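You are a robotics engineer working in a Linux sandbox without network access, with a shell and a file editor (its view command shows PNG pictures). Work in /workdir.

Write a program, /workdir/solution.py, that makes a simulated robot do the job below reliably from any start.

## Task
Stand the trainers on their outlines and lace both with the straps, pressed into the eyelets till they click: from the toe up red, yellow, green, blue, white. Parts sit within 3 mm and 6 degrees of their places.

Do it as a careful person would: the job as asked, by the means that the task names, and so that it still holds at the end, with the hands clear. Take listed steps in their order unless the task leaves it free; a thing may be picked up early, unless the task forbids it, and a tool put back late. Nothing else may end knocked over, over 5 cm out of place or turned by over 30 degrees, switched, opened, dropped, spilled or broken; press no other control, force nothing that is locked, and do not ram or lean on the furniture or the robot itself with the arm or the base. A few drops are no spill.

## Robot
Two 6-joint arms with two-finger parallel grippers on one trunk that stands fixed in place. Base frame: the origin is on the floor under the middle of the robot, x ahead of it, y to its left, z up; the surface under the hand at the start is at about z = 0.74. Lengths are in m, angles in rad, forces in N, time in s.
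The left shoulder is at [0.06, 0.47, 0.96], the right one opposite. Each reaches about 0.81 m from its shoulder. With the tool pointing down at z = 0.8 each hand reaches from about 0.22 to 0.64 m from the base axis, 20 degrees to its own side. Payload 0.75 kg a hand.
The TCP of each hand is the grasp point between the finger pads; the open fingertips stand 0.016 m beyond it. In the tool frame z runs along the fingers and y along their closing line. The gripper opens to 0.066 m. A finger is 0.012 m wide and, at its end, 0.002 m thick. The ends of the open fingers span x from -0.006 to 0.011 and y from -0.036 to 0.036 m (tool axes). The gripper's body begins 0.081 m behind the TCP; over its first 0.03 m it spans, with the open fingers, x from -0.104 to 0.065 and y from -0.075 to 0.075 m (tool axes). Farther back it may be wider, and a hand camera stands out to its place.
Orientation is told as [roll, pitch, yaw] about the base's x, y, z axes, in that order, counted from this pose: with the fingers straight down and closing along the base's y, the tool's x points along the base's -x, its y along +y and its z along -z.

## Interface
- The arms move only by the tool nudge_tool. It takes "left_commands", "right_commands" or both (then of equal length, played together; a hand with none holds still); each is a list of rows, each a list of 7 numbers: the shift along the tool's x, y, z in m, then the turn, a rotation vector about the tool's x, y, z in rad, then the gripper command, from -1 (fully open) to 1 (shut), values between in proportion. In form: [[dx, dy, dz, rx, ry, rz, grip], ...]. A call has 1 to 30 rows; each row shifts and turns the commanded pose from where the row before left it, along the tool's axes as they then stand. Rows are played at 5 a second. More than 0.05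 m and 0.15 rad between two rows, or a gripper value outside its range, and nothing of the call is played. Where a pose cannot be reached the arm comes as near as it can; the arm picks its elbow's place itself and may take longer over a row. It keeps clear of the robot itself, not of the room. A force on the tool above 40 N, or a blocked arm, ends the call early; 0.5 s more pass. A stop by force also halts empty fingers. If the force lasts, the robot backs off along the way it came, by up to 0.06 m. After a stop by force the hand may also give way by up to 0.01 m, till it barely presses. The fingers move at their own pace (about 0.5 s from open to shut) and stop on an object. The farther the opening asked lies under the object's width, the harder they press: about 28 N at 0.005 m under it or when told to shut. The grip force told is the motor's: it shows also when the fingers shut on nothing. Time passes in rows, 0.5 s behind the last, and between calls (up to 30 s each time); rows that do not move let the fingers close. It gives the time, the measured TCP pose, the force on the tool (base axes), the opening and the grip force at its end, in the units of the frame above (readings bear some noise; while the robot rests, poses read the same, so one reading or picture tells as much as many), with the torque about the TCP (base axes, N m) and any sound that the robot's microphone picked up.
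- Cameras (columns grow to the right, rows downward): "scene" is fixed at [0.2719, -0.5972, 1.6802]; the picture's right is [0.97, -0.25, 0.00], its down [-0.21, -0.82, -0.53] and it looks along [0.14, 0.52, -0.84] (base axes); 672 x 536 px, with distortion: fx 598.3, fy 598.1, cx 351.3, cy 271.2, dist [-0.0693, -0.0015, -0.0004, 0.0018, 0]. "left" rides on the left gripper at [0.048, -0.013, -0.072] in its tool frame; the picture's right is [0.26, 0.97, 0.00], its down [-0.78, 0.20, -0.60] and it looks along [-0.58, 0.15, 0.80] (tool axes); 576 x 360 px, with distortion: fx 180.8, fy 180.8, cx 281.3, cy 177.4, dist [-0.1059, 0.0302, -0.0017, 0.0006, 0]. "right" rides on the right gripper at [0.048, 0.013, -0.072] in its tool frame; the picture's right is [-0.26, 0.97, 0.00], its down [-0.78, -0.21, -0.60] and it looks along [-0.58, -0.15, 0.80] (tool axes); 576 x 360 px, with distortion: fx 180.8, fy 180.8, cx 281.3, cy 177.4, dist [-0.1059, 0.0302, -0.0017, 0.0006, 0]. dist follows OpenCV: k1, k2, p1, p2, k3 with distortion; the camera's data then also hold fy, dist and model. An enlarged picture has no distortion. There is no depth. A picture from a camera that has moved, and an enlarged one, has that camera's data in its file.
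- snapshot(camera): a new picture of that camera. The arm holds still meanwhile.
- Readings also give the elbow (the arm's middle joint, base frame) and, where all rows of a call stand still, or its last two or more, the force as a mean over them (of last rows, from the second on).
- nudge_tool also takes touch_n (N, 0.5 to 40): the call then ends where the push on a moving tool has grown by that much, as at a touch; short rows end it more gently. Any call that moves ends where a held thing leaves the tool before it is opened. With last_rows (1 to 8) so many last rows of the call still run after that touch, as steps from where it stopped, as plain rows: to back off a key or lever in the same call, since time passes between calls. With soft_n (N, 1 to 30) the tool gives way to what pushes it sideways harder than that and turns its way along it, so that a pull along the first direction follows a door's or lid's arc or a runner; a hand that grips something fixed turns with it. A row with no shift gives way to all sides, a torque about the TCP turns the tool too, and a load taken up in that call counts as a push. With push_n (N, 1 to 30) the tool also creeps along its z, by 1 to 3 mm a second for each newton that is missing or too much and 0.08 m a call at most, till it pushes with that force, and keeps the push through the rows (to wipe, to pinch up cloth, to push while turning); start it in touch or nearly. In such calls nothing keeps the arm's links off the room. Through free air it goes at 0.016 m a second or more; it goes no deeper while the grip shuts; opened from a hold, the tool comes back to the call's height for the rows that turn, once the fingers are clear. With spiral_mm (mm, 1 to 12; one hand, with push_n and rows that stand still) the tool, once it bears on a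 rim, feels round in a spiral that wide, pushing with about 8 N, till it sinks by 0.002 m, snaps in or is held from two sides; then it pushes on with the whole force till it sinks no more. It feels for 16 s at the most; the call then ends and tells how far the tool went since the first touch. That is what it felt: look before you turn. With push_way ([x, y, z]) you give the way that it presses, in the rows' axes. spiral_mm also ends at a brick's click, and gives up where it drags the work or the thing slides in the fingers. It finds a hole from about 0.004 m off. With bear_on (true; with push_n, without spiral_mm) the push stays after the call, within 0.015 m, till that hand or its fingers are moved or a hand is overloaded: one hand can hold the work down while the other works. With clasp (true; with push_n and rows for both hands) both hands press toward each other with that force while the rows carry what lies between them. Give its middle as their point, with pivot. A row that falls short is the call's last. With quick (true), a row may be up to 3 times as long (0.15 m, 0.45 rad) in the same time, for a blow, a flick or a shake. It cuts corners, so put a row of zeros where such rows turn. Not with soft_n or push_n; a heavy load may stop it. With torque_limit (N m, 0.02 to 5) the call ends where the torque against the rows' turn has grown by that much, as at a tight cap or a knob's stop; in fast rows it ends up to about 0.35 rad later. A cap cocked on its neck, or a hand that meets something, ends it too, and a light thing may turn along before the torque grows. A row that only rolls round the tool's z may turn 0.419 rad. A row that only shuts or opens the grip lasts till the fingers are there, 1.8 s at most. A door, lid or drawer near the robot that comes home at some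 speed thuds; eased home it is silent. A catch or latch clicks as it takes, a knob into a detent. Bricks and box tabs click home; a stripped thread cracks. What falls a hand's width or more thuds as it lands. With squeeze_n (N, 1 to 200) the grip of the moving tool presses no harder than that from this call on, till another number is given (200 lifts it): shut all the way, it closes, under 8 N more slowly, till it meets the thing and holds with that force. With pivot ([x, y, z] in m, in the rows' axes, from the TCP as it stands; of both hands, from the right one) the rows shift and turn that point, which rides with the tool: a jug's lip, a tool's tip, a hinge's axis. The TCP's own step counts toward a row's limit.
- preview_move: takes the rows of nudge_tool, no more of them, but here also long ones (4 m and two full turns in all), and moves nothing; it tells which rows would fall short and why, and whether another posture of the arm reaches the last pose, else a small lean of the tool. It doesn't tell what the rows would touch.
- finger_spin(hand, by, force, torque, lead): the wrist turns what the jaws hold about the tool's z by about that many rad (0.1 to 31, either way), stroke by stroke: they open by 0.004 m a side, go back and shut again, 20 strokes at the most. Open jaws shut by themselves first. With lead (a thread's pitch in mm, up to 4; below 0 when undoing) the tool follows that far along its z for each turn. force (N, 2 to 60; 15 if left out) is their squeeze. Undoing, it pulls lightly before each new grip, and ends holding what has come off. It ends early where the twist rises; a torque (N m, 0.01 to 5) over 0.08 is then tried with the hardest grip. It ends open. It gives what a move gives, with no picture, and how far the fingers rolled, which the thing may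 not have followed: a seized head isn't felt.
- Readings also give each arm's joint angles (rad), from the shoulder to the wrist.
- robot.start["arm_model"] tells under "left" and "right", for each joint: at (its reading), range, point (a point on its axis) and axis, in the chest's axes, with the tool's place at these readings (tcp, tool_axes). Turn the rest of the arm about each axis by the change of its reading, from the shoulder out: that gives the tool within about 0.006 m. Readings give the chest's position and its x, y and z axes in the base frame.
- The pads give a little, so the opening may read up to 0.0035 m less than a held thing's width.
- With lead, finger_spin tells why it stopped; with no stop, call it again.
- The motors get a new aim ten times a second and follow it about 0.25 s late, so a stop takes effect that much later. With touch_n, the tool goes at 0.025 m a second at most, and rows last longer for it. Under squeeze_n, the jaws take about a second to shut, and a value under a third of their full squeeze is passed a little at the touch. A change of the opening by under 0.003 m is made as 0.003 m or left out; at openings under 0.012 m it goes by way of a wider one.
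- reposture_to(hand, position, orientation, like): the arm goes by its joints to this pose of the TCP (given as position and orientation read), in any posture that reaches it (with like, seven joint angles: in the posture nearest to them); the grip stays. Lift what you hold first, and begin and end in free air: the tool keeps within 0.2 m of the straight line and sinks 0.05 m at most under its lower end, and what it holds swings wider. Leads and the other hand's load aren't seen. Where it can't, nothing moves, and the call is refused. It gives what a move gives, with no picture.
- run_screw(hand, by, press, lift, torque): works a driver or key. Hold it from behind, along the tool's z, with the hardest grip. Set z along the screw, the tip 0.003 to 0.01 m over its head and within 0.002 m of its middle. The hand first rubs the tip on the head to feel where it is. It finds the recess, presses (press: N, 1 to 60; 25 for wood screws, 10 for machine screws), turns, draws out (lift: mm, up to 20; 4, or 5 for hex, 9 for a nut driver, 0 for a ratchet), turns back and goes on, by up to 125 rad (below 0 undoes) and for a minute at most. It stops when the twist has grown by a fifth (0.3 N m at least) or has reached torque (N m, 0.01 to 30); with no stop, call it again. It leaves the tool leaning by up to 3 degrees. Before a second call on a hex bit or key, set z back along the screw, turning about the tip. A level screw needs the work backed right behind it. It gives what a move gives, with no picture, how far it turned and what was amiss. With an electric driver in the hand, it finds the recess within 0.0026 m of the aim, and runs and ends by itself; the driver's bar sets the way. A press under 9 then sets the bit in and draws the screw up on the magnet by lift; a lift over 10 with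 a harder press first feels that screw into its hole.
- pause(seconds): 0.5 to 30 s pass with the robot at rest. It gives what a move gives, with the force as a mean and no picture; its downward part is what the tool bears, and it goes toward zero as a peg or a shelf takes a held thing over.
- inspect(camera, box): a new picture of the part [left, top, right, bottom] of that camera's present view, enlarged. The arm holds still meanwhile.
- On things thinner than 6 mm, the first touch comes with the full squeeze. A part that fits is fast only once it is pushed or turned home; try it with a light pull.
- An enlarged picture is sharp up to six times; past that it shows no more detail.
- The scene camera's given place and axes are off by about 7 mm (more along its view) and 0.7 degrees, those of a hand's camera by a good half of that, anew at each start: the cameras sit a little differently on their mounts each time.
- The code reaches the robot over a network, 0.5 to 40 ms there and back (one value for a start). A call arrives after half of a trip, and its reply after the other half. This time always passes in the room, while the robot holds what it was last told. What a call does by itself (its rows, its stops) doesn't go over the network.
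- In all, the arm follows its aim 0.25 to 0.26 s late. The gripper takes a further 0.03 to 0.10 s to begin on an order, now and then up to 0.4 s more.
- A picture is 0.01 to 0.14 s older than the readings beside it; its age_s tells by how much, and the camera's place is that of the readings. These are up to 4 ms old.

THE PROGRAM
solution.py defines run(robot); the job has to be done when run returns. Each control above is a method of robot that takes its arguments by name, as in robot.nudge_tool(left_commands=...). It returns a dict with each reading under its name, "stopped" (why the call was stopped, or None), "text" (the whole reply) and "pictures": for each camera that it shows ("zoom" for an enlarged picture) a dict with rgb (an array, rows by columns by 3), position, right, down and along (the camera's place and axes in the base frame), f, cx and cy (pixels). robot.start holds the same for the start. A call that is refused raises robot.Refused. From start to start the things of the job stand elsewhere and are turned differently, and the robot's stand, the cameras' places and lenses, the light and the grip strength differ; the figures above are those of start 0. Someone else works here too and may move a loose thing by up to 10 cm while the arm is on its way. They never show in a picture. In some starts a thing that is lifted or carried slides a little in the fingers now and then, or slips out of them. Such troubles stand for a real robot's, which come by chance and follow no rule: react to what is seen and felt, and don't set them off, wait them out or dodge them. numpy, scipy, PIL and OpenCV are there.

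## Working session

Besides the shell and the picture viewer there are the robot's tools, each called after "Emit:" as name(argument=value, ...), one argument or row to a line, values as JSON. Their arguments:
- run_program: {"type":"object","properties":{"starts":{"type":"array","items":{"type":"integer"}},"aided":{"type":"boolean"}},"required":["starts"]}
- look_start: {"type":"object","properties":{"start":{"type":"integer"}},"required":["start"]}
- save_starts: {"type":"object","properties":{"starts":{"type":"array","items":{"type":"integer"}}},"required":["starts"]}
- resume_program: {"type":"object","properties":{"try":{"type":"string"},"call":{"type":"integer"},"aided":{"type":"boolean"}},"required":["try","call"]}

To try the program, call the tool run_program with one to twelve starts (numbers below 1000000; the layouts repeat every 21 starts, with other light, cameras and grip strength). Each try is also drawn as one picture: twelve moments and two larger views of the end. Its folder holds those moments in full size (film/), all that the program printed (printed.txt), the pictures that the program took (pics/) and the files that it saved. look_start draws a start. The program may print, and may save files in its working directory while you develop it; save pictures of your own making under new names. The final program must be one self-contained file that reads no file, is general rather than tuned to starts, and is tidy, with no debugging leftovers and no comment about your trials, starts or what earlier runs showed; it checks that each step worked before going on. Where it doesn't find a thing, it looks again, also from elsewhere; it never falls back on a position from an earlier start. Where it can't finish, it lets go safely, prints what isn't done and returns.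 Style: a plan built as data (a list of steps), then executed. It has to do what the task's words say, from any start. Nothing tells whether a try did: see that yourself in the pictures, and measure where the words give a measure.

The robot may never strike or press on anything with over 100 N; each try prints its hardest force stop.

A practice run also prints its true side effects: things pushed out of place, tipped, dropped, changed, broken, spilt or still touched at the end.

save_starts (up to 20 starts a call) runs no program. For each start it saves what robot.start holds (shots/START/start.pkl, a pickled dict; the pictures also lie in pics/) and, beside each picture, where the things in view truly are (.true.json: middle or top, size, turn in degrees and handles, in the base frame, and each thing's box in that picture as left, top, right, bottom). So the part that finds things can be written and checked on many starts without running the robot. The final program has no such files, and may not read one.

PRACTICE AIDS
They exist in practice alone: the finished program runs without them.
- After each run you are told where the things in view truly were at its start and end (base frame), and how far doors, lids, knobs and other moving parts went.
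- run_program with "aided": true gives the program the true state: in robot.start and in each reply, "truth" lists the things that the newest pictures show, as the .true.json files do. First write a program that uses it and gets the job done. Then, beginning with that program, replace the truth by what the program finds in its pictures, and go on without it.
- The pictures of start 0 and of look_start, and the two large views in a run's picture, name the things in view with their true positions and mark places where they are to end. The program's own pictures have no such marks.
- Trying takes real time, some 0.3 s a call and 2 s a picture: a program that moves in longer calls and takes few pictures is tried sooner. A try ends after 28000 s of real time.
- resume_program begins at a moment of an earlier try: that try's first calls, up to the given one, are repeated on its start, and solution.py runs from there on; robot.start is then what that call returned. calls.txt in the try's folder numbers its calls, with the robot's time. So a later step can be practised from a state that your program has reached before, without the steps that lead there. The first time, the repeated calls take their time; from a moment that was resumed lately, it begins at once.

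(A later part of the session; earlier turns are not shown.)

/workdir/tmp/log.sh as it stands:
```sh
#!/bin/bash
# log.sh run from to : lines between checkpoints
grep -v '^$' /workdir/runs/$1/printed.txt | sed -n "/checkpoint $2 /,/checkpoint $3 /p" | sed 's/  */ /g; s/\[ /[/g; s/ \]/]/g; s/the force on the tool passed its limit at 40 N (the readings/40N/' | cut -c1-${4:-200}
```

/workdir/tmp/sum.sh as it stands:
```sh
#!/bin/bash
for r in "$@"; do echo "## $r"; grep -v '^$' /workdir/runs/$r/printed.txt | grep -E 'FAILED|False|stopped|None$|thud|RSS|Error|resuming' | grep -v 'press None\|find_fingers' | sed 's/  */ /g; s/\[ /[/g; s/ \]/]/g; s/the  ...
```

Emit:
run_program(
  starts=[21,22,24,25,33,34,38],
)

```text
start 21: the program ran to its end; ended at 870 s after 719 calls; force stops 2, the hardest at 40 N; side effects: none; picture: runs/021_start21/film.png
truly, at the start (base frame, m): washed left trainer middle [0.566, -0.241, 0.801], turned 89.0 degrees; washed right trainer middle [0.59, 0.174, 0.801], turned 87.0 degrees; red lace strap middle [0.525, -0.363, 0.757], turned -90.0 degrees; yellow lace strap middle [0.605, -0.363, 0.757], turned -90.0 degrees; green lace strap middle [0.697, -0.355, 0.744], turned -44.0 degrees; blue lace strap middle [0.339, -0.15, 0.744], turned -175.0 degrees; white lace strap middle [0.356, -0.347, 0.744], turned 43.0 degrees; red lace strap middle [0.286, 0.176, 0.744], turned -124.0 degrees; yellow lace strap middle [0.735, 0.288, 0.744], turned 64.0 degrees; green lace strap middle [0.307, 0.299, 0.744], turned -9.0 degrees; blue lace strap middle [0.485, 0.303, 0.757], turned -90.0 degrees; white lace strap middle [0.386, 0.144, 0.744], turned -74.0 degrees; tongue of the washed right trainer middle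 [0.592, 0.175, 0.828], turned to -0.0 degrees (shut 0.0, open 50.0); tongue of the washed left trainer middle [0.568, -0.243, 0.828], turned to -0.0 degrees (shut 0.0, open 50.0); pleated air filter middle [0.435, -0.53, 0.75], turned -90.0 degrees; cartridge cap middle [0.6, -0.457, 0.753], turned -90.0 degrees
truly, at the end (base frame, m): washed left trainer middle [0.561, -0.097, 0.813], turned 89.0 degrees; washed right trainer middle [0.562, 0.037, 0.813], turned 91.0 degrees; red lace strap middle [0.527, -0.098, 0.836], turned -91.0 degrees; yellow lace strap middle [0.54, -0.098, 0.842], turned -91.0 degrees; green lace strap middle [0.559, -0.099, 0.854], turned 88.0 degrees; blue lace strap middle [0.575, -0.099, 0.863], turned 89.0 degrees; white lace strap middle [0.591, -0.099, 0.87], turned 89.0 degrees; red lace strap middle [0.514, 0.038, 0.829], turned 91.0 degrees; yellow lace strap middle [0.544, 0.039, 0.845], turned 92.0 degrees; green lace strap middle [0.56, 0.039, 0.854], turned 93.0 degrees; blue lace strap middle [0.576, 0.039, 0.863], turned 92.0 degrees; white lace strap middle [0.592, 0.04, 0.87], turned 91.0 degrees
truly, parts that move: tongue of the washed right trainer turns from 0 (shut) to 50 (open) degrees: -0 at the start, -0 to -0 on the way, -0 at the end; tongue of the washed left trainer turns from 0 (shut) to 50 (open) degrees: -0 at the start, -0 to -0 on the way, -0 at the end

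start 22: the program ran to its end; ended at 847 s after 705 calls; force stops 2, the hardest at 48 N; side effects: none; picture: runs/021_start22/film.png
truly, at the start (base frame, m): washed left trainer middle [0.539, -0.234, 0.801], turned 87.0 degrees; washed right trainer middle [0.557, 0.178, 0.801], turned 85.0 degrees; red lace strap middle [0.387, -0.376, 0.744], turned 69.0 degrees; yellow lace strap middle [0.7, -0.358, 0.744], turned -69.0 degrees; green lace strap middle [0.445, -0.363, 0.757], turned -90.0 degrees; blue lace strap middle [0.315, -0.248, 0.744], turned -134.0 degrees; white lace strap middle [0.355, -0.094, 0.744], turned 69.0 degrees; red lace strap middle [0.35, 0.267, 0.744], turned -56.0 degrees; yellow lace strap middle [0.332, 0.149, 0.744], turned -149.0 degrees; green lace strap middle [0.509, 0.356, 0.744], turned -2.0 degrees; blue lace strap middle [0.631, 0.4, 0.744], turned 39.0 degrees; white lace strap middle [0.663, 0.298, 0.744], turned -22.0 degrees; tongue of the washed left trainer middle [0.54, -0.236, 0.828], turned to -0.0 degrees (shut 0.0, open 50.0); tongue of the washed right trainer middle [0.559, 0.179, 0.828], turned to -0.0 degrees (shut 0.0, open 50.0); pleated air filter middle [0.435, -0.53, 0.75], turned -90.0 degrees; cartridge cap middle [0.6, -0.457, 0.753], turned -90.0 degrees
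truly, at the end (base frame, m): washed left trainer middle [0.558, -0.097, 0.813], turned 90.0 degrees; washed right trainer middle [0.56, 0.036, 0.813], turned 90.0 degrees; red lace strap middle [0.524, -0.098, 0.836], turned 88.0 degrees; yellow lace strap middle [0.54, -0.099, 0.845], turned 89.0 degrees; green lace strap middle [0.556, -0.099, 0.854], turned 89.0 degrees; blue lace strap middle [0.572, -0.099, 0.863], turned 90.0 degrees; white lace strap middle [0.588, -0.099, 0.87], turned 89.0 degrees; red lace strap middle [0.526, 0.037, 0.836], turned 91.0 degrees; yellow lace strap middle [0.542, 0.038, 0.845], turned 91.0 degrees; green lace strap middle [0.509, 0.356, 0.744], turned -2.0 degrees; blue lace strap middle [0.574, 0.038, 0.863], turned 91.0 degrees; white lace strap middle [0.59, 0.038, 0.87], turned 91.0 degrees
truly, parts that move: tongue of the washed left trainer turns from 0 (shut) to 50 (open) degrees: -0 at the start, -0 to -0 on the way, -0 at the end; tongue of the washed right trainer turns from 0 (shut) to 50 (open) degrees: -0 at the start, -0 to -0 on the way, -0 at the end

start 24: the program ran to its end; ended at 625 s after 529 calls; force stops 0; side effects: none; picture: runs/021_start24/film.png
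truly, at the start (base frame, m): washed left trainer middle [0.524, -0.239, 0.801], turned 90.0 degrees; washed right trainer middle [0.557, 0.175, 0.801], turned 89.0 degrees; red lace strap middle [0.525, -0.363, 0.757], turned -90.0 degrees; yellow lace strap middle [0.605, -0.363, 0.757], turned -90.0 degrees; green lace strap middle [0.445, -0.363, 0.757], turned -90.0 degrees; blue lace strap middle [0.755, -0.291, 0.744], turned -87.0 degrees; white lace strap middle [0.355, -0.347, 0.744], turned 105.0 degrees; red lace strap middle [0.669, 0.289, 0.744], turned 88.0 degrees; yellow lace strap middle [0.394, 0.285, 0.744], turned 110.0 degrees; green lace strap middle [0.605, 0.303, 0.757], turned -90.0 degrees; blue lace strap middle [0.323, 0.226, 0.744], turned -124.0 degrees; white lace strap middle [0.632, 0.399, 0.744], turned 156.0 degrees; tongue of the washed left trainer middle [0.526, -0.241, 0.828], turned to -0.0 degrees (shut 0.0, open 50.0); tongue of the washed right trainer middle [0.559, 0.176, 0.828], turned to -0.0 degrees (shut 0.0, open 50.0); blue foam bottle middle [0.53, 0.415, 0.793], turned -90.0 degrees; pleated air filter middle [0.435, -0.53, 0.75], turned -90.0 degrees
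truly, at the end (base frame, m): washed left trainer middle [0.561, -0.095, 0.813], turned 90.0 degrees; washed right trainer middle [0.558, 0.037, 0.813], turned 90.0 degrees; red lace strap middle [0.527, -0.097, 0.836], turned -92.0 degrees; yellow lace strap middle [0.543, -0.097, 0.845], turned -92.0 degrees; green lace strap middle [0.559, -0.097, 0.854], turned -92.0 degrees; blue lace strap middle [0.575, -0.097, 0.863], turned 89.0 degrees; white lace strap middle [0.591, -0.098, 0.87], turned 90.0 degrees; red lace strap middle [0.524, 0.039, 0.836], turned 91.0 degrees; yellow lace strap middle [0.54, 0.039, 0.845], turned 91.0 degrees; green lace strap middle [0.556, 0.039, 0.854], turned -89.0 degrees; blue lace strap middle [0.572, 0.039, 0.863], turned 91.0 degrees; white lace strap middle [0.588, 0.039, 0.87], turned 90.0 degrees
truly, parts that move: tongue of the washed left trainer turns from 0 (shut) to 50 (open) degrees: -0 at the start, -0 to -0 on the way, -0 at the end; tongue of the washed right trainer turns from 0 (shut) to 50 (open) degrees: -0 at the start, -0 to -0 on the way, -0 at the end

start 25: the program ran to its end; ended at 970 s after 785 calls; force stops 4, the hardest at 40 N; side effects: none; picture: runs/021_start25/film.png
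truly, at the start (base frame, m): washed left trainer middle [0.56, -0.246, 0.801], turned 90.0 degrees; washed right trainer middle [0.573, 0.187, 0.801], turned 93.0 degrees; red lace strap middle [0.427, -0.386, 0.757], turned -22.0 degrees; yellow lace strap middle [0.282, -0.165, 0.744], turned 78.0 degrees; green lace strap middle [0.282, -0.275, 0.744], turned 24.0 degrees; blue lace strap middle [0.723, -0.373, 0.744], turned 47.0 degrees; white lace strap middle [0.41, -0.334, 0.744], turned 51.0 degrees; red lace strap middle [0.339, 0.174, 0.744], turned 175.0 degrees; yellow lace strap middle [0.363, 0.299, 0.744], turned 125.0 degrees; white lace strap middle [0.621, 0.401, 0.744], turned -100.0 degrees; tongue of the washed right trainer middle [0.575, 0.189, 0.828], turned to -0.0 degrees (shut 0.0, open 50.0); tongue of the washed left trainer middle [0.562, -0.248, 0.828], turned to -0.0 degrees (shut 0.0, open 50.0); blue foam bottle middle [0.53, 0.415, 0.793], turned -90.0 degrees; pleated air filter middle [0.435, -0.53, 0.75], turned -90.0 degrees; cartridge cap middle [0.6, -0.457, 0.753], turned -90.0 degrees; filter grille middle [0.518, -0.53, 0.747], turned -90.0 degrees
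truly, at the end (base frame, m): washed left trainer middle [0.562, -0.096, 0.813], turned 90.0 degrees; washed right trainer middle [0.561, 0.037, 0.813], turned 90.0 degrees; red lace strap middle [0.528, -0.097, 0.836], turned 89.0 degrees; yellow lace strap middle [0.544, -0.097, 0.845], turned 88.0 degrees; green lace strap middle [0.56, -0.098, 0.854], turned 89.0 degrees; blue lace strap middle [0.576, -0.098, 0.863], turned 89.0 degrees; white lace strap middle [0.592, -0.098, 0.87], turned 90.0 degrees; red lace strap middle [0.527, 0.039, 0.836], turned 91.0 degrees; yellow lace strap middle [0.543, 0.039, 0.845], turned 92.0 degrees; green lace strap middle [0.559, 0.039, 0.854], turned -89.0 degrees; blue lace strap middle [0.575, 0.039, 0.863], turned 91.0 degrees; white lace strap middle [0.591, 0.039, 0.87], turned 89.0 degrees
truly, parts that move: tongue of the washed right trainer turns from 0 (shut) to 50 (open) degrees: -0 at the start, -0 to -0 on the way, -0 at the end; tongue of the washed left trainer turns from 0 (shut) to 50 (open) degrees: -0 at the start, -0 to -0 on the way, -0 at the end

start 33: the program ran to its end; ended at 1075 s after 871 calls; force stops 17, the hardest at 40 N; side effects: none; picture: runs/021_start33/film.png
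truly, at the start (base frame, m): washed left trainer middle [0.445, -0.228, 0.801], turned 89.0 degrees; washed right trainer middle [0.596, 0.17, 0.801], turned 88.0 degrees; red lace strap middle [0.667, -0.349, 0.744], turned -110.0 degrees; yellow lace strap middle [0.328, -0.353, 0.744], turned 84.0 degrees; green lace strap middle [0.322, -0.022, 0.744], turned 117.0 degrees; blue lace strap middle [0.573, -0.32, 0.757], turned -23.0 degrees; white lace strap middle [0.681, -0.203, 0.744], turned -100.0 degrees; red lace strap middle [0.565, 0.303, 0.757], turned -90.0 degrees; yellow lace strap middle [0.697, 0.283, 0.744], turned 114.0 degrees; green lace strap middle [0.316, 0.133, 0.744], turned 74.0 degrees; blue lace strap middle [0.485, 0.303, 0.757], turned -90.0 degrees; white lace strap middle [0.602, 0.416, 0.744], turned 37.0 degrees; tongue of the washed left trainer middle [0.447, -0.23, 0.828], turned to -0.0 degrees (shut 0.0, open 50.0); tongue of the washed right trainer middle [0.597, 0.171, 0.828], turned to -0.0 degrees (shut 0.0, open 50.0); pleated air filter middle [0.435, -0.53, 0.75], turned -90.0 degrees; cartridge cap middle [0.6, -0.457, 0.753], turned -90.0 degrees
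truly, at the end (base frame, m): washed left trainer middle [0.559, -0.097, 0.813], turned 90.0 degrees; washed right trainer middle [0.559, 0.038, 0.813], turned 90.0 degrees; red lace strap middle [0.525, -0.099, 0.836], turned 89.0 degrees; yellow lace strap middle [0.541, -0.099, 0.845], turned 91.0 degrees; green lace strap middle [0.557, -0.099, 0.854], turned 89.0 degrees; blue lace strap middle [0.555, -0.332, 0.76], turned -18.0 degrees; white lace strap middle [0.589, -0.099, 0.87], turned 91.0 degrees; red lace strap middle [0.525, 0.039, 0.836], turned -88.0 degrees; yellow lace strap middle [0.541, 0.04, 0.845], turned 92.0 degrees; green lace strap middle [0.557, 0.04, 0.854], turned 91.0 degrees; blue lace strap middle [0.573, 0.04, 0.863], turned 91.0 degrees; white lace strap middle [0.589, 0.04, 0.87], turned 91.0 degrees
truly, parts that move: tongue of the washed left trainer turns from 0 (shut) to 50 (open) degrees: -0 at the start, -0 to -0 on the way, -0 at the end; tongue of the washed right trainer turns from 0 (shut) to 50 (open) degrees: -0 at the start, -0 to -0 on the way, -0 at the end

start 34: the program ran to its end; ended at 2075 s after 1555 calls; force stops 7, the hardest at 49 N; side effects: none; picture: runs/021_start34/film.png
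truly, at the start (base frame, m): washed left trainer middle [0.49, -0.237, 0.801], turned 92.0 degrees; washed right trainer middle [0.577, 0.185, 0.801], turned 91.0 degrees; red lace strap middle [0.71, -0.379, 0.744], turned 106.0 degrees; yellow lace strap middle [0.694, -0.251, 0.744], turned 13.0 degrees; green lace strap middle [0.445, -0.363, 0.757], turned -90.0 degrees; blue lace strap middle [0.268, -0.323, 0.744], turned 149.0 degrees; white lace strap middle [0.363, -0.42, 0.744], turned -26.0 degrees; red lace strap middle [0.683, 0.286, 0.744], turned 17.0 degrees; yellow lace strap middle [0.34, 0.289, 0.744], turned -122.0 degrees; green lace strap middle [0.613, 0.414, 0.744], turned 143.0 degrees; blue lace strap middle [0.343, 0.122, 0.744], turned -135.0 degrees; white lace strap middle [0.5, 0.349, 0.755], turned -30.0 degrees; tongue of the washed left trainer middle [0.492, -0.239, 0.828], turned to -0.0 degrees (shut 0.0, open 50.0); tongue of the washed right trainer middle [0.579, 0.186, 0.828], turned to -0.0 degrees (shut 0.0, open 50.0)
truly, at the end (base frame, m): washed left trainer middle [0.59, -0.229, 0.814], turned 179.0 degrees; washed right trainer middle [0.562, 0.036, 0.813], turned 90.0 degrees; red lace strap middle [0.501, -0.217, 0.744], turned -81.0 degrees; yellow lace strap middle [0.418, -0.194, 0.752], turned -147.0 degrees; green lace strap middle [0.608, -0.132, 0.785], turned 118.0 degrees; blue lace strap middle [0.345, -0.263, 0.744], turned -179.0 degrees; white lace strap middle [0.335, -0.068, 0.744], turned 39.0 degrees; red lace strap middle [0.528, 0.037, 0.836], turned 91.0 degrees; yellow lace strap middle [0.544, 0.038, 0.845], turned 91.0 degrees; green lace strap middle [0.56, 0.038, 0.854], turned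 91.0 degrees; blue lace strap middle [0.576, 0.038, 0.863], turned 92.0 degrees; white lace strap middle [0.592, 0.038, 0.87], turned -88.0 degrees
truly, parts that move: tongue of the washed left trainer turns from 0 (shut) to 50 (open) degrees: -0 at the start, -0 to -0 on the way, -0 at the end; tongue of the washed right trainer turns from 0 (shut) to 50 (open) degrees: -0 at the start, -0 to -0 on the way, -0 at the end

start 38: the program ran to its end; ended at 754 s after 638 calls; force stops 0; side effects: none; picture: runs/021_start38/film.png
truly, at the start (base frame, m): washed left trainer middle [0.58, -0.241, 0.801], turned 89.0 degrees; washed right trainer middle [0.556, 0.181, 0.801], turned 91.0 degrees; red lace strap middle [0.337, -0.104, 0.744], turned 40.0 degrees; yellow lace strap middle [0.649, -0.339, 0.744], turned 59.0 degrees; green lace strap middle [0.442, -0.339, 0.757], turned 18.0 degrees; blue lace strap middle [0.565, -0.363, 0.757], turned -90.0 degrees; white lace strap middle [0.294, -0.277, 0.744], turned 144.0 degrees; red lace strap middle [0.322, 0.269, 0.744], turned -137.0 degrees; yellow lace strap middle [0.582, 0.427, 0.744], turned 94.0 degrees; green lace strap middle [0.605, 0.303, 0.757], turned -90.0 degrees; blue lace strap middle [0.324, 0.128, 0.744], turned 52.0 degrees; tongue of the washed right trainer middle [0.557, 0.182, 0.828], turned to -0.0 degrees (shut 0.0, open 50.0); tongue of the washed left trainer middle [0.581, -0.243, 0.828], turned to -0.0 degrees (shut 0.0, open 50.0); pleated air filter middle [0.435, -0.53, 0.75], turned -90.0 degrees; filter grille middle [0.518, -0.53, 0.747], turned -90.0 degrees; cartridge cap middle [0.6, -0.457, 0.753], turned -90.0 degrees
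truly, at the end (base frame, m): washed left trainer middle [0.562, -0.096, 0.813], turned 90.0 degrees; washed right trainer middle [0.562, 0.036, 0.813], turned 90.0 degrees; red lace strap middle [0.528, -0.097, 0.836], turned 89.0 degrees; yellow lace strap middle [0.544, -0.098, 0.845], turned 89.0 degrees; green lace strap middle [0.56, -0.098, 0.854], turned -90.0 degrees; blue lace strap middle [0.576, -0.098, 0.863], turned -91.0 degrees; white lace strap middle [0.592, -0.098, 0.87], turned 90.0 degrees; red lace strap middle [0.528, 0.037, 0.836], turned 91.0 degrees; yellow lace strap middle [0.544, 0.038, 0.845], turned 92.0 degrees; green lace strap middle [0.56, 0.038, 0.854], turned -90.0 degrees; blue lace strap middle [0.576, 0.038, 0.863], turned 91.0 degrees; white lace strap middle [0.592, 0.038, 0.87], turned 90.0 degrees
truly, parts that move: tongue of the washed right trainer turns from 0 (shut) to 50 (open) degrees: -0 at the start, -0 to -0 on the way, -0 at the end; tongue of the washed left trainer turns from 0 (shut) to 50 (open) degrees: -0 at the start, -0 to -0 on the way, -0 at the end
```

```bash
cd /workdir
bash tmp/sum.sh 021_start21 021_start22 021_start24 021_start25 021_start38 | grep -v 'is_free' | cut -c1-150
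```

```text
## 021_start21
205s note left stopped in row 2 (left hand): 40N F [-1.8 2. 0.8]
209s measure None
209s thread False [2.2 5.1 12.4] [-0.2 -0.9 -0.2] F[-0.6 0.8 -9.3]
212s seek_near False nofit 
226s seek_near False nofit 
228s seek_near False nofit 
230s seek_near False nofit 
232s seek_near False nofit 
234s seek_near False nofit 
236s seek_near False nofit 
238s seek_near False nofit 
STEP FAILED 5 the red strap of the right trainer was not found
308s take False w2.7
620s put_aside False [0.31 0.165 0.748] yaw-80 up[0.48 0.09 0.87]
660s note left stopped in row 2 (left hand): 40N F [-3.8 5. 0.4]
664s thread False [3.1 0.7 8.1] [-29.3 -0.1 -0.6] F[-0.2 1.3 -9.3]
682s put_aside False [0.471 0.168 0.745] yaw-80 up[-0.81 -0.15 0.57]
831s note left thud stopped in row 16 (left hand): the held thing left the tool; the commanded pose is now the F [1.7 -2.3 0.]
831s measure None
831s thread False [65.3 108. 50.] [15.2 -73.6 -55.5] F[1.7 -2.3 0.]
RSS MB 380 cpu 113.161557
## 021_start22
361s put_aside False [0.414 -0.224 0.748] yaw-100 up[0.49 -0.08 0.87]
414s take False w0.0
429s note left stopped in row 6 (left hand): 40N F [-11.1 3.6 2.]
430s take False w0.0
442s track False sup 0.44/113 [0.8 -0.8 -36.9] [-0.6 -1.4 0.1]
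442s take False w26.0
460s take False w3.2
478s take False w0.0
490s track False sup 0.31/64 [6. 1.9 -38.6] [-0.3 -0.6 0.4]
490s take False w26.0
508s take False w0.0
520s track False sup 0.49/123 [2.7 1.7 -41.7] [-0. -0.6 0.1]
520s take False w26.0
539s take False w3.2
556s note left stopped in row 1 (left hand): the force on the tool passed its limit at 48 N (the readings F [8.1 -6.5 1.3]
556s take False w5.2
STEP FAILED 9 the green strap of the right trainer is not laced
RSS MB 325 cpu 101.669509
## 021_start24
549s take False w0.0
RSS MB 342 cpu 69.91531
## 021_start25
121s note right stopped in row 4 (right hand): the force on the tool passed its limit at 40 N (the reading F [-11.7 -7.3 5.2]
121s check_hold False w0.0 nofit [0. 0. 0.] [0. 0. 0.]
121s take False w0.0
167s track False sup 0.00/0 [1.5 -1.2 -23.] [0.6 0.1 0.7]
167s take False w27.0
425s note left stopped in row 6 (left hand): the held thing left the tool; the commanded pose is now the F [-6.7 5. 0.5]
429s put_aside False [0.317 0.097 0.745] yaw120 up[0.7 0.41 0.58]
474s note left stopped in row 2 (left hand): 40N F [-0.4 -0.2 0.1]
478s thread False [-0.4 5. 20.2] [-33.4 0.6 -0.5] F[17.8 -24.1 -4.8]
494s put_aside False [0.315 0.096 0.745] yaw120 up[0.71 0.41 0.57]
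533s note left stopped in row 2 (left hand): 40N F [-1.7 1.8 0.4]
536s thread False [1.5 3.1 9.4] [-29.1 -1. 0.5] F[-1. -0.1 -8.]
552s put_aside False [0.316 0.098 0.745] yaw120 up[0.71 0.41 0.57]
606s take False w2.7
761s track False sup 0.12/38 [2.3 2.4 -43.5] [0.1 0.2 0.5]
761s take False w27.0
780s take False w0.0
797s take False w0.0
815s note right stopped in row 4 (right hand): the force on the tool passed its limit at 40 N (the reading F [-5.6 -1.4 5.4]
816s take False w0.0
962s is_seated False [0.4 -3.1 -0.6] [13.6 -0.9 4.1] sup 0.60/133
STEP FAILED 13 the white strap of the right trainer has not stayed in
RSS MB 263 cpu 122.68891
## 021_start38
413s is_seated False [-0.9 3.8 7.3] [-3.2 6.4 -3.1] sup 0.75/153
STEP FAILED 7 the yellow strap of the right trainer has not stayed in
436s note right stopped in row 5 (right hand): the held thing left the tool; the commanded pose is now the F [-3.4 -4.1 2.1]
436s check_hold False w0.0 nofit [0. 0. 0.] [0. 0. 0.]
436s take False w0.0
666s track False sup 0.47/111 [3.1 -3. -40.5] [0.3 0.3 0.]
666s take False w21.1
RSS MB 305 cpu 96.92579
```

```bash
cd /workdir; bash tmp/log.sh 021_start21 5 6 175 | grep -v is_free | head -30; echo ...; bash tmp/log.sh 021_start21 6 7 175 | tail -9;  echo ...; bash tmp/log.sh 021_start21 11 12 175 | grep -v track | head -40; echo ...;  bash tmp/log.sh 021_start21 13 14 175 | grep -v track | head -20
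```

```text
== checkpoint 5 call 147 t 138.2
143s scene_hints red strap of the right trainer [[(0.285), (0.169)]]
146s seek_near True sup 0.96/154 [0.285 0.171 0.743] yaw-125 up[-0.82 0.57 -0.01]
146s choose_grasp S-hgt slant90 lean0 flip1 askew0 trouble 0.00
151s track True sup 0.98/157 [1.2 0.2 -47.] [0.6 -0.1 0.2]
152s track True sup 0.95/168 [1.7 -1.3 -24.] [0.7 0.4 0.2]
154s track True sup 0.94/165 [-0.3 0.2 -12.5] [0.1 0. -0.3]
158s check_hold True w9.7 sup 0.97/111 [-0.1 -0.2 0.1] [-0.2 0.1 0.1]
158s take True w9.7
164s check_hold True w9.7 sup 0.96/111 [-0.1 -0.2 0.1] [-0.4 0.1 0.2]
169s put_aside True [0.433 0.168 0.744] yaw-160 up[-0.34 0.94 0.01]
169s choose_grasp L-ends slant54 lean0 flip1 askew0 trouble 0.00
175s track True sup 0.95/251 [1.6 2.9 -45.3] [-1. 0.1 -0.4]
176s track True sup 0.94/255 [3.6 3.2 -23.] [-0.8 0.2 -0.]
177s track True sup 0.92/252 [1.1 1. -12.2] [-0.1 -0. -0.2]
181s check_hold True w14.7 sup 0.98/279 [0.3 -0.6 -0.7] [-0.3 -1. 0.]
181s take True w14.7
187s measure [1.7 7.7 26.5] [-2.3 0.8 -1.3] shoe [0.9 -1.2 -3.] [-0.1 -0.2 -0.1] hold True w14.7 sup 0.83/172 [0.2 0.1 -0.5] [-2.3 -0.3 -1.1]
189s measure [1.4 1.4 18.3] [1. -0.2 0.] shoe [0.8 -1.3 -3.3] [-0.1 -0.1 -0.1] hold True w14.7 sup 0.77/170 [0.2 0.1 -0.5] [-1.4 -0.4 -1.3]
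190s measure [0.5 -0.9 12.4] [-0.3 0.4 -0.9] shoe [1.1 -1.2 -3.1] [-0. -0.2 -0.1] hold True w14.7 sup 0.81/199 [0.3 0.3 -0.4] [-1.9 0. -2.]
192s measure [-0. -0.5 1.7] [-2.2 -0.3 0.7] shoe [1. -1.1 -3.3] [-0.1 -0. -0.1] hold True w14.7 sup 0.79/205 [0.1 0.4 -0.3] [-3.7 -0.4 -1.3]
195s note left snap F [2.2 -0.7 18.1]
195s press None [0.3 -0.3 -0.3] [-2.1 -0.3 0.9] F[2.2 -0.7 18.1]
198s note left pop F [-2.8 4.5 -0.4]
205s note left stopped in row 2 (left hand): 40N F [-1.8 2. 0.8]
205s press None [6.2 3.2 -12.4] [-0.3 -0.3 1.4] F[-1.8 2. 0.8]
209s measure None
209s thread False [2.2 5.1 12.4] [-0.2 -0.9 -0.2] F[-0.6 0.8 -9.3]
212s seek_near False nofit 
217s scene_hints red strap of the right trainer []
...
273s measure [0.2 0.1 3.2] [-0.8 0.2 -0.6] shoe [-0.1 1.4 -2.3] [0.6 -0.5 -0.1] hold True w14.7 sup 0.70/188 [-0.2 1.8 0.7] [7.3 -1. 2.8]
276s note right snap F [4.4 6.5 16.5]
276s press None [-0.4 0.7 -0.1] [-0.7 0.3 -0.5] F[4.4 6.5 16.5]
278s note right pop F [-3. -3.8 0.9]
281s note right snap F [8.5 11.3 11.3]
281s press None [-0.3 1.3 -1.2] [-0.5 0.1 -0.4] F[8.5 11.3 11.3]
285s thread True [-0.1 22.6 10.7] [-0.4 -0.1 -0.8] F[14.3 16.3 -6.9]
285s is_seated True [0.4 -0.5 0.5] [-5.9 0.6 -1.5] sup 0.79/166
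== checkpoint 7 call 283 t 286.1
...
== checkpoint 11 call 502 t 579.6
585s scene_hints blue strap of the right trainer [[(0.477), (0.296)], [(0.506), (0.417)], [(0.391), (0.406)], [(0.531), (0.397)]]
590s seek_near True sup 0.97/129 [0.482 0.298 0.755] yaw90 up[-0.01 -0.01 1.]
590s choose_grasp S-wid slant-0 lean15 flip-1 askew0 trouble 0.00
601s check_hold True w7.7 sup 0.99/101 [0.4 -0.1 2.3] [-0.5 0.1 0.4]
601s take True w7.7
615s check_hold True w7.7 sup 0.95/97 [0.4 -0.2 2.4] [-0.8 0.1 0.7]
620s put_aside False [0.31 0.165 0.748] yaw-80 up[0.48 0.09 0.87]
626s seek_near True sup 0.94/167 [0.309 0.164 0.743] yaw99 up[0.99 0.16 0.]
626s choose_grasp L-ends slant54 lean0 flip1 askew0 trouble 0.00
638s check_hold True w14.7 sup 0.99/279 [0.1 -3.5 -1.2] [-2.4 0.1 0.1]
638s take True w14.7
643s measure [0.4 10.3 21.3] [0.4 -0.1 -0.6] shoe [2.1 -1.7 -2.9] [-0.1 -0.6 -0.2] hold True w14.7 sup 0.84/218 [0.1 -3.3 -1.1] [-2.4 0.2 -0.4]
644s measure [0.7 1.7 23.7] [0.1 0.9 -0.2] shoe [2.4 -2. -2.9] [-0.1 -0.6 -0.1] hold True w14.7 sup 0.81/182 [0.1 -3.1 -1.1] [-1.9 0.5 -1.]
646s measure [0.6 0.9 14.] [-0.8 0.5 -0.4] shoe [2.4 -1.6 -3.] [-0.1 -0.6 -0.2] hold True w14.7 sup 0.80/206 [0.2 -2.9 -1.] [-2.6 0.7 -1.5]
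648s measure [-0.4 -0.9 1.3] [-4. -0.1 0.4] shoe [2.2 -1.5 -3.2] [-0.2 -0.7 -0.1] hold True w14.7 sup 0.79/231 [0. -2.7 -0.6] [-6.4 0.6 -1.1]
650s note left snap F [2.1 -2.2 13.7]
650s press None [0.1 -1.1 0.] [-3.6 -0.1 0.9] F[2.1 -2.2 13.7]
653s note left pop F [-6.2 8. -1.1]
660s note left stopped in row 2 (left hand): 40N F [-3.8 5. 0.4]
660s press None [0.5 2.2 -5.6] [-2.5 0.1 1.] F[-3.8 5. 0.4]
664s measure [3.1 0.7 8.1] [-29.3 -0.1 -0.6] shoe [2.3 0.1 -2.6] [-0.3 -0.4 0.3] hold True w14.7 sup 0.77/184 [-0.2 -4.6 2.9] [-36.1 1.7 -1.5]
664s thread False [3.1 0.7 8.1] [-29.3 -0.1 -0.6] F[-0.2 1.3 -9.3]
677s check_hold True w14.7 sup 0.98/235 [-0.1 -5.2 2.8] [-35.6 1.1 -0.6]
682s put_aside False [0.471 0.168 0.745] yaw-80 up[-0.81 -0.15 0.57]
688s seek_near True sup 0.94/161 [0.478 0.168 0.744] yaw-79 up[-0.98 -0.19 -0.]
688s choose_grasp L-ends slant50 lean0 flip1 askew0 trouble 0.04
701s check_hold True w14.7 sup 0.99/282 [0. -0.8 -0.7] [-0.6 0.6 -0.5]
701s take True w14.7
708s measure [2.9 11.7 20.3] [0.2 -0.2 -0.8] shoe [2.4 0.2 -2.9] [-0.2 -0.5 0.5] hold True w14.7 sup 0.79/207 [0.1 -0.2 -3.2] [-1.3 0.9 -1.4]
710s measure [0. 2.2 19.8] [0. 0.1 -1.] shoe [2.4 0.5 -2.8] [-0.1 -0.6 0.6] hold True w14.7 sup 0.79/204 [0.3 -0.3 -3.3] [-1.3 1.1 -2.1]
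711s measure [0.2 0.7 11.6] [-0.3 0.1 -0.4] shoe [2.7 0.4 -2.9] [-0.2 -0.6 0.5] hold True w14.7 sup 0.83/240 [0.2 -0.1 -3.1] [-1.8 1.4 -2.3]
713s measure [-1.9 -0.6 5.5] [-1.2 0.4 0.5] shoe [3.2 0.4 -3.1] [-0.2 -0.7 0.5] hold True w14.7 sup 0.81/242 [0.1 -0.1 -3.1] [-2.6 1.2 -1.7]
717s measure [2.7 5.3 11.3] [1.7 -0.7 0.1] shoe [2.8 0. -3.] [-0.1 -0.9 0.6] hold True w14.7 sup 0.79/238 [0.2 -0.1 -3.2] [-1.4 1. -1.7]
718s measure [0.2 0.5 15.] [0.2 1. 0.1] shoe [2.8 0.4 -3.] [-0.1 -0.7 0.6] hold True w14.7 sup 0.80/212 [0.2 -0.2 -3.3] [-1. 1.2 -2.]
720s measure [-0.5 -1.1 1.1] [-3.2 -0. 1.] shoe [3.1 -0.3 -2.5] [0.5 -0.6 0.6] hold True w14.7 sup 0.84/250 [-0. -0.6 -3.1] [-4. 0.3 -0.8]
723s note left snap F [3.9 -6.4 17.1]
723s press None [1.2 -1.3 -1.1] [-3.3 -0.3 1.2] F[3.9 -6.4 17.1]
726s thread True [1.9 18. 13.6] [-3.1 0.1 1.5] F[18.7 -23.4 -5.]
726s is_seated True [0.8 -0.2 -0.3] [-2.7 0.1 1.6] sup 0.89/191
...
== checkpoint 13 call 660 t 801.3
806s scene_hints white strap of the right trainer [[(0.383), (0.14)], [(0.549), (0.412)], [(0.517), (0.533)], [(0.765), (0.167)]]
813s seek_near True sup 0.96/170 [0.384 0.141 0.744] yaw-74 up[-0.96 -0.27 0.]
813s choose_grasp L-ends slant60 lean0 flip1 askew0 trouble 0.00
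826s check_hold True w14.7 sup 0.82/252 [-0.1 -0.8 -1.6] [0.4 -0.5 0.5]
826s take True w14.7
831s note left thud stopped in row 16 (left hand): the held thing left the tool; the commanded pose is now the F [1.7 -2.3 0.]
831s measure None
831s thread False [65.3 108. 50.] [15.2 -73.6 -55.5] F[1.7 -2.3 0.]
833s seek_near True sup 0.90/172 [0.338 0.092 0.743] yaw162 up[0.31 0.95 0.02]
833s choose_grasp L-ends slant54 lean0 flip1 askew0 trouble 0.00
846s check_hold True w15.0 sup 0.88/258 [0.2 -0.3 -0.5] [-0.2 -1.1 -0.4]
846s take True w15.0
852s measure [-4.3 10.7 28.5] [-0.6 0.2 -0.4] shoe [2.8 -0.6 -2.8] [-0.2 -0.7 0.7] hold True w14.7 sup 0.82/198 [0.3 -0.5 -0.6] [-1. -0.9 -0.6]
853s measure [-1.3 4.7 16.] [-0.1 0.1 0.3] shoe [3.2 -0.7 -2.8] [-0.2 -0.8 0.6] hold True w14.7 sup 0.84/225 [0.2 -0.4 -0.6] [-1.1 -0.9 -0.4]
855s measure [0.6 -0.4 12.5] [0.6 0.3 -0.2] shoe [3.6 -0.7 -2.9] [-0.2 -1. 0.7] hold True w14.7 sup 0.82/221 [0.2 -0.2 -0.5] [-0.8 -0.9 -0.5]
857s measure [-0.4 -1.3 1.2] [-1.2 -0.1 -0.] shoe [3.4 -0.6 -3.2] [-0.3 -0.8 0.7] hold True w14.7 sup 0.79/231 [0.2 -0.4 -0.5] [-1.1 -0.9 -0.3]
858s note left snap F [5.9 -8.6 11.9]
858s press None [-0.2 -0.8 -0.7] [-1. -0.2 -0.] F[5.9 -8.6 11.9]
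862s thread True [-0.4 19.1 13.7] [-1.2 -0.3 0.3] F[18.1 -22.6 -6.2]
```

```bash
cd /workdir; cat tmp/calls.py; python tmp/calls.py 021_start21 190 209; python tmp/calls.py 021_start21 646 662
```

```text
import sys; sys.path.insert(0,'/workdir/dev')
from hooks import *
R=read_rec(sys.argv[1]); t0,t1=float(sys.argv[2]),float(sys.argv[3]); full=len(sys.argv)>4
for i,(n,k,r) in enumerate(R):
    if n!='inspect' and t0<=r.get('t',-1)<=t1:
        a='left' if 'left_commands' in k else 'right'; rows=np.array(k.get(a+'_commands',[[0]*7]))
        print(i,r['t'],a,len(rows),(rows[:,:3].sum(0)*1e3).round(1),'g%.2f'%rows[-1,6],r[a+'_position'],'w',r[a+'_gripper_width'],r[a+'_finger_force'],'F',r[a+'_contact_force'],r.get('heard',''),r['stopped'] or '',r[a+'_joint angles'] if full else '')
        if full: print('    ',[l[:300] for l in r['text'].split('\n') if not l.startswith(('left_','right_','t:','chest'))])
185 190.2 left 3 [ 8.6 -0.7  5.5] g1.00 [0.5142, 0.0299, 0.8719] w 0.0147 33.0 F [-0.3, -0.8, 3.7]   
187 192.1 left 6 [ 6.7 -2.7  6.5] g1.00 [0.5142, 0.0296, 0.8609] w 0.0147 32.9 F [-6.7, 9.8, 5.3]   
189 193.2 left 2 [10.7  2.5  4.5] g1.00 [0.5141, 0.0295, 0.8605] w 0.0147 32.7 F [-4.6, 7.0, 8.7]   
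190 194.2 left 2 [10.6  2.6  4.6] g1.00 [0.514, 0.0294, 0.8599] w 0.0147 33.1 F [0.6, 0.4, 12.5]   
191 195.1 left 2 [10.6  2.7  4.6] g1.00 [0.514, 0.0299, 0.8589] w 0.0147 33.2 F [2.2, -0.7, 18.1] snap  
192 195.8 left 1 [-29.7  -3.4 -14.8] g1.00 [0.5138, 0.0298, 0.8589] w 0.0147 33.1 F [6.2, -13.2, 5.3]   
193 197.6 left 1 [0. 0. 0.] g0.28 [0.5136, 0.0297, 0.8591] w 0.0238 0.1 F [-2.8, 4.5, -0.4] pop  
194 198.5 left 1 [0. 0. 0.] g1.00 [0.5136, 0.0297, 0.859] w 0.0 25.8 F [-3.5, 5.2, -0.9]   
195 199.4 left 2 [10.6  2.6  4.5] g1.00 [0.5104, 0.0321, 0.8521] w 0.0 25.9 F [2.3, -3.4, 5.2]   
196 200.4 left 2 [10.5  2.7  4.6] g1.00 [0.5098, 0.033, 0.8479] w 0.0 25.8 F [-0.6, 2.7, 7.9]   
197 201.3 left 2 [10.4  2.7  4.7] g1.00 [0.5099, 0.033, 0.8478] w 0.0 25.8 F [7.1, -13.3, 14.1]   
198 202.2 left 2 [10.4  2.8  4.7] g1.00 [0.5099, 0.0331, 0.8477] w 0.0 26.2 F [4.7, -5.6, 17.1]   
199 203.1 left 2 [10.3  2.9  4.8] g1.00 [0.51, 0.0331, 0.8476] w 0.0 25.4 F [11.0, -17.6, 24.2]   
200 204.1 left 2 [10.2  2.9  4.8] g1.00 [0.51, 0.0332, 0.8476] w 0.0 25.8 F [7.9, -9.1, 25.2]   
201 205.1 left 2 [10.1  3.   4.9] g1.00 [0.5114, 0.0357, 0.8469] w 0.0 0.0 F [-1.8, 2.0, 0.8]  stopped in row 2 (left hand): the force on the tool passed its limit at 40 N (the readings are from after the stop); the commanded pose is now the measured one 
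202 205.8 left 1 [-3.   1.3 -2.1] g1.00 [0.5115, 0.0353, 0.847] w 0.0 0.1 F [8.8, -14.5, -3.3]   
203 207.3 left 5 [-24.8  -2.7 -16.8] g1.00 [0.5111, 0.0344, 0.8624] w 0.0 0.1 F [11.2, -13.7, -7.7]   
204 208.8 left 5 [-10.8  -4.1  -8.1] g1.00 [0.5096, 0.032, 0.8719] w 0.0 0.0 F [-0.6, 0.8, -9.3]   
546 646.2 left 4 [ 7.9 -2.3  6.9] g1.00 [0.5575, 0.0312, 0.9013] w 0.0147 32.7 F [-14.8, 20.0, 2.0]   
548 648.4 left 7 [11.1  0.9 10.9] g1.00 [0.5595, 0.0303, 0.8882] w 0.0147 32.7 F [-16.9, 19.1, 4.2]   
550 649.6 left 2 [11.7  2.   5.4] g1.00 [0.5599, 0.0301, 0.8879] w 0.0147 32.7 F [-18.2, 22.1, 8.8]   
551 650.5 left 2 [11.7  2.1  5.5] g1.00 [0.56, 0.0307, 0.8871] w 0.0147 33.2 F [2.1, -2.2, 13.7] snap  
552 651.2 left 1 [-16.4  -2.  -10.2] g1.00 [0.5597, 0.0307, 0.8873] w 0.0147 33.1 F [-10.6, 16.0, 4.2]   
553 653.3 left 1 [0. 0. 0.] g0.28 [0.5595, 0.0304, 0.8872] w 0.0238 0.0 F [-6.2, 8.0, -1.1] pop  
554 654.2 left 1 [0. 0. 0.] g1.00 [0.5598, 0.0305, 0.8875] w 0.0147 32.9 F [6.6, -9.6, 0.3]   
555 655.1 left 2 [11.6  2.1  5.5] g1.00 [0.5597, 0.0308, 0.8869] w 0.0147 33.0 F [4.1, -4.8, 9.4]   
556 656.1 left 2 [11.5  2.2  5.6] g1.00 [0.5598, 0.0309, 0.8868] w 0.0147 33.5 F [3.7, -4.8, 15.6]   
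557 657.0 left 2 [11.5  2.3  5.7] g1.00 [0.5596, 0.0311, 0.8867] w 0.0147 33.3 F [5.1, -2.5, 17.6]   
558 657.9 left 2 [11.4  2.3  5.7] g1.00 [0.5593, 0.0313, 0.8857] w 0.015 33.2 F [13.6, -15.4, 21.8]   
559 658.8 left 2 [11.3  2.4  5.8] g1.00 [0.5578, 0.0314, 0.8814] w 0.015 32.6 F [2.0, 2.2, 24.2]   
560 659.9 left 2 [11.2  2.5  5.9] g1.00 [0.5573, 0.0312, 0.8816] w 0.0147 33.2 F [-3.8, 5.0, 0.4]  stopped in row 2 (left hand): the force on the tool passed its limit at 40 N (the readings are from after the stop); the commanded pose is now the measured one 
561 660.6 left 1 [0.9 3.5 2.9] g1.00 [0.5575, 0.0313, 0.8817] w 0.0147 33.5 F [4.0, -6.6, 3.0]   
```

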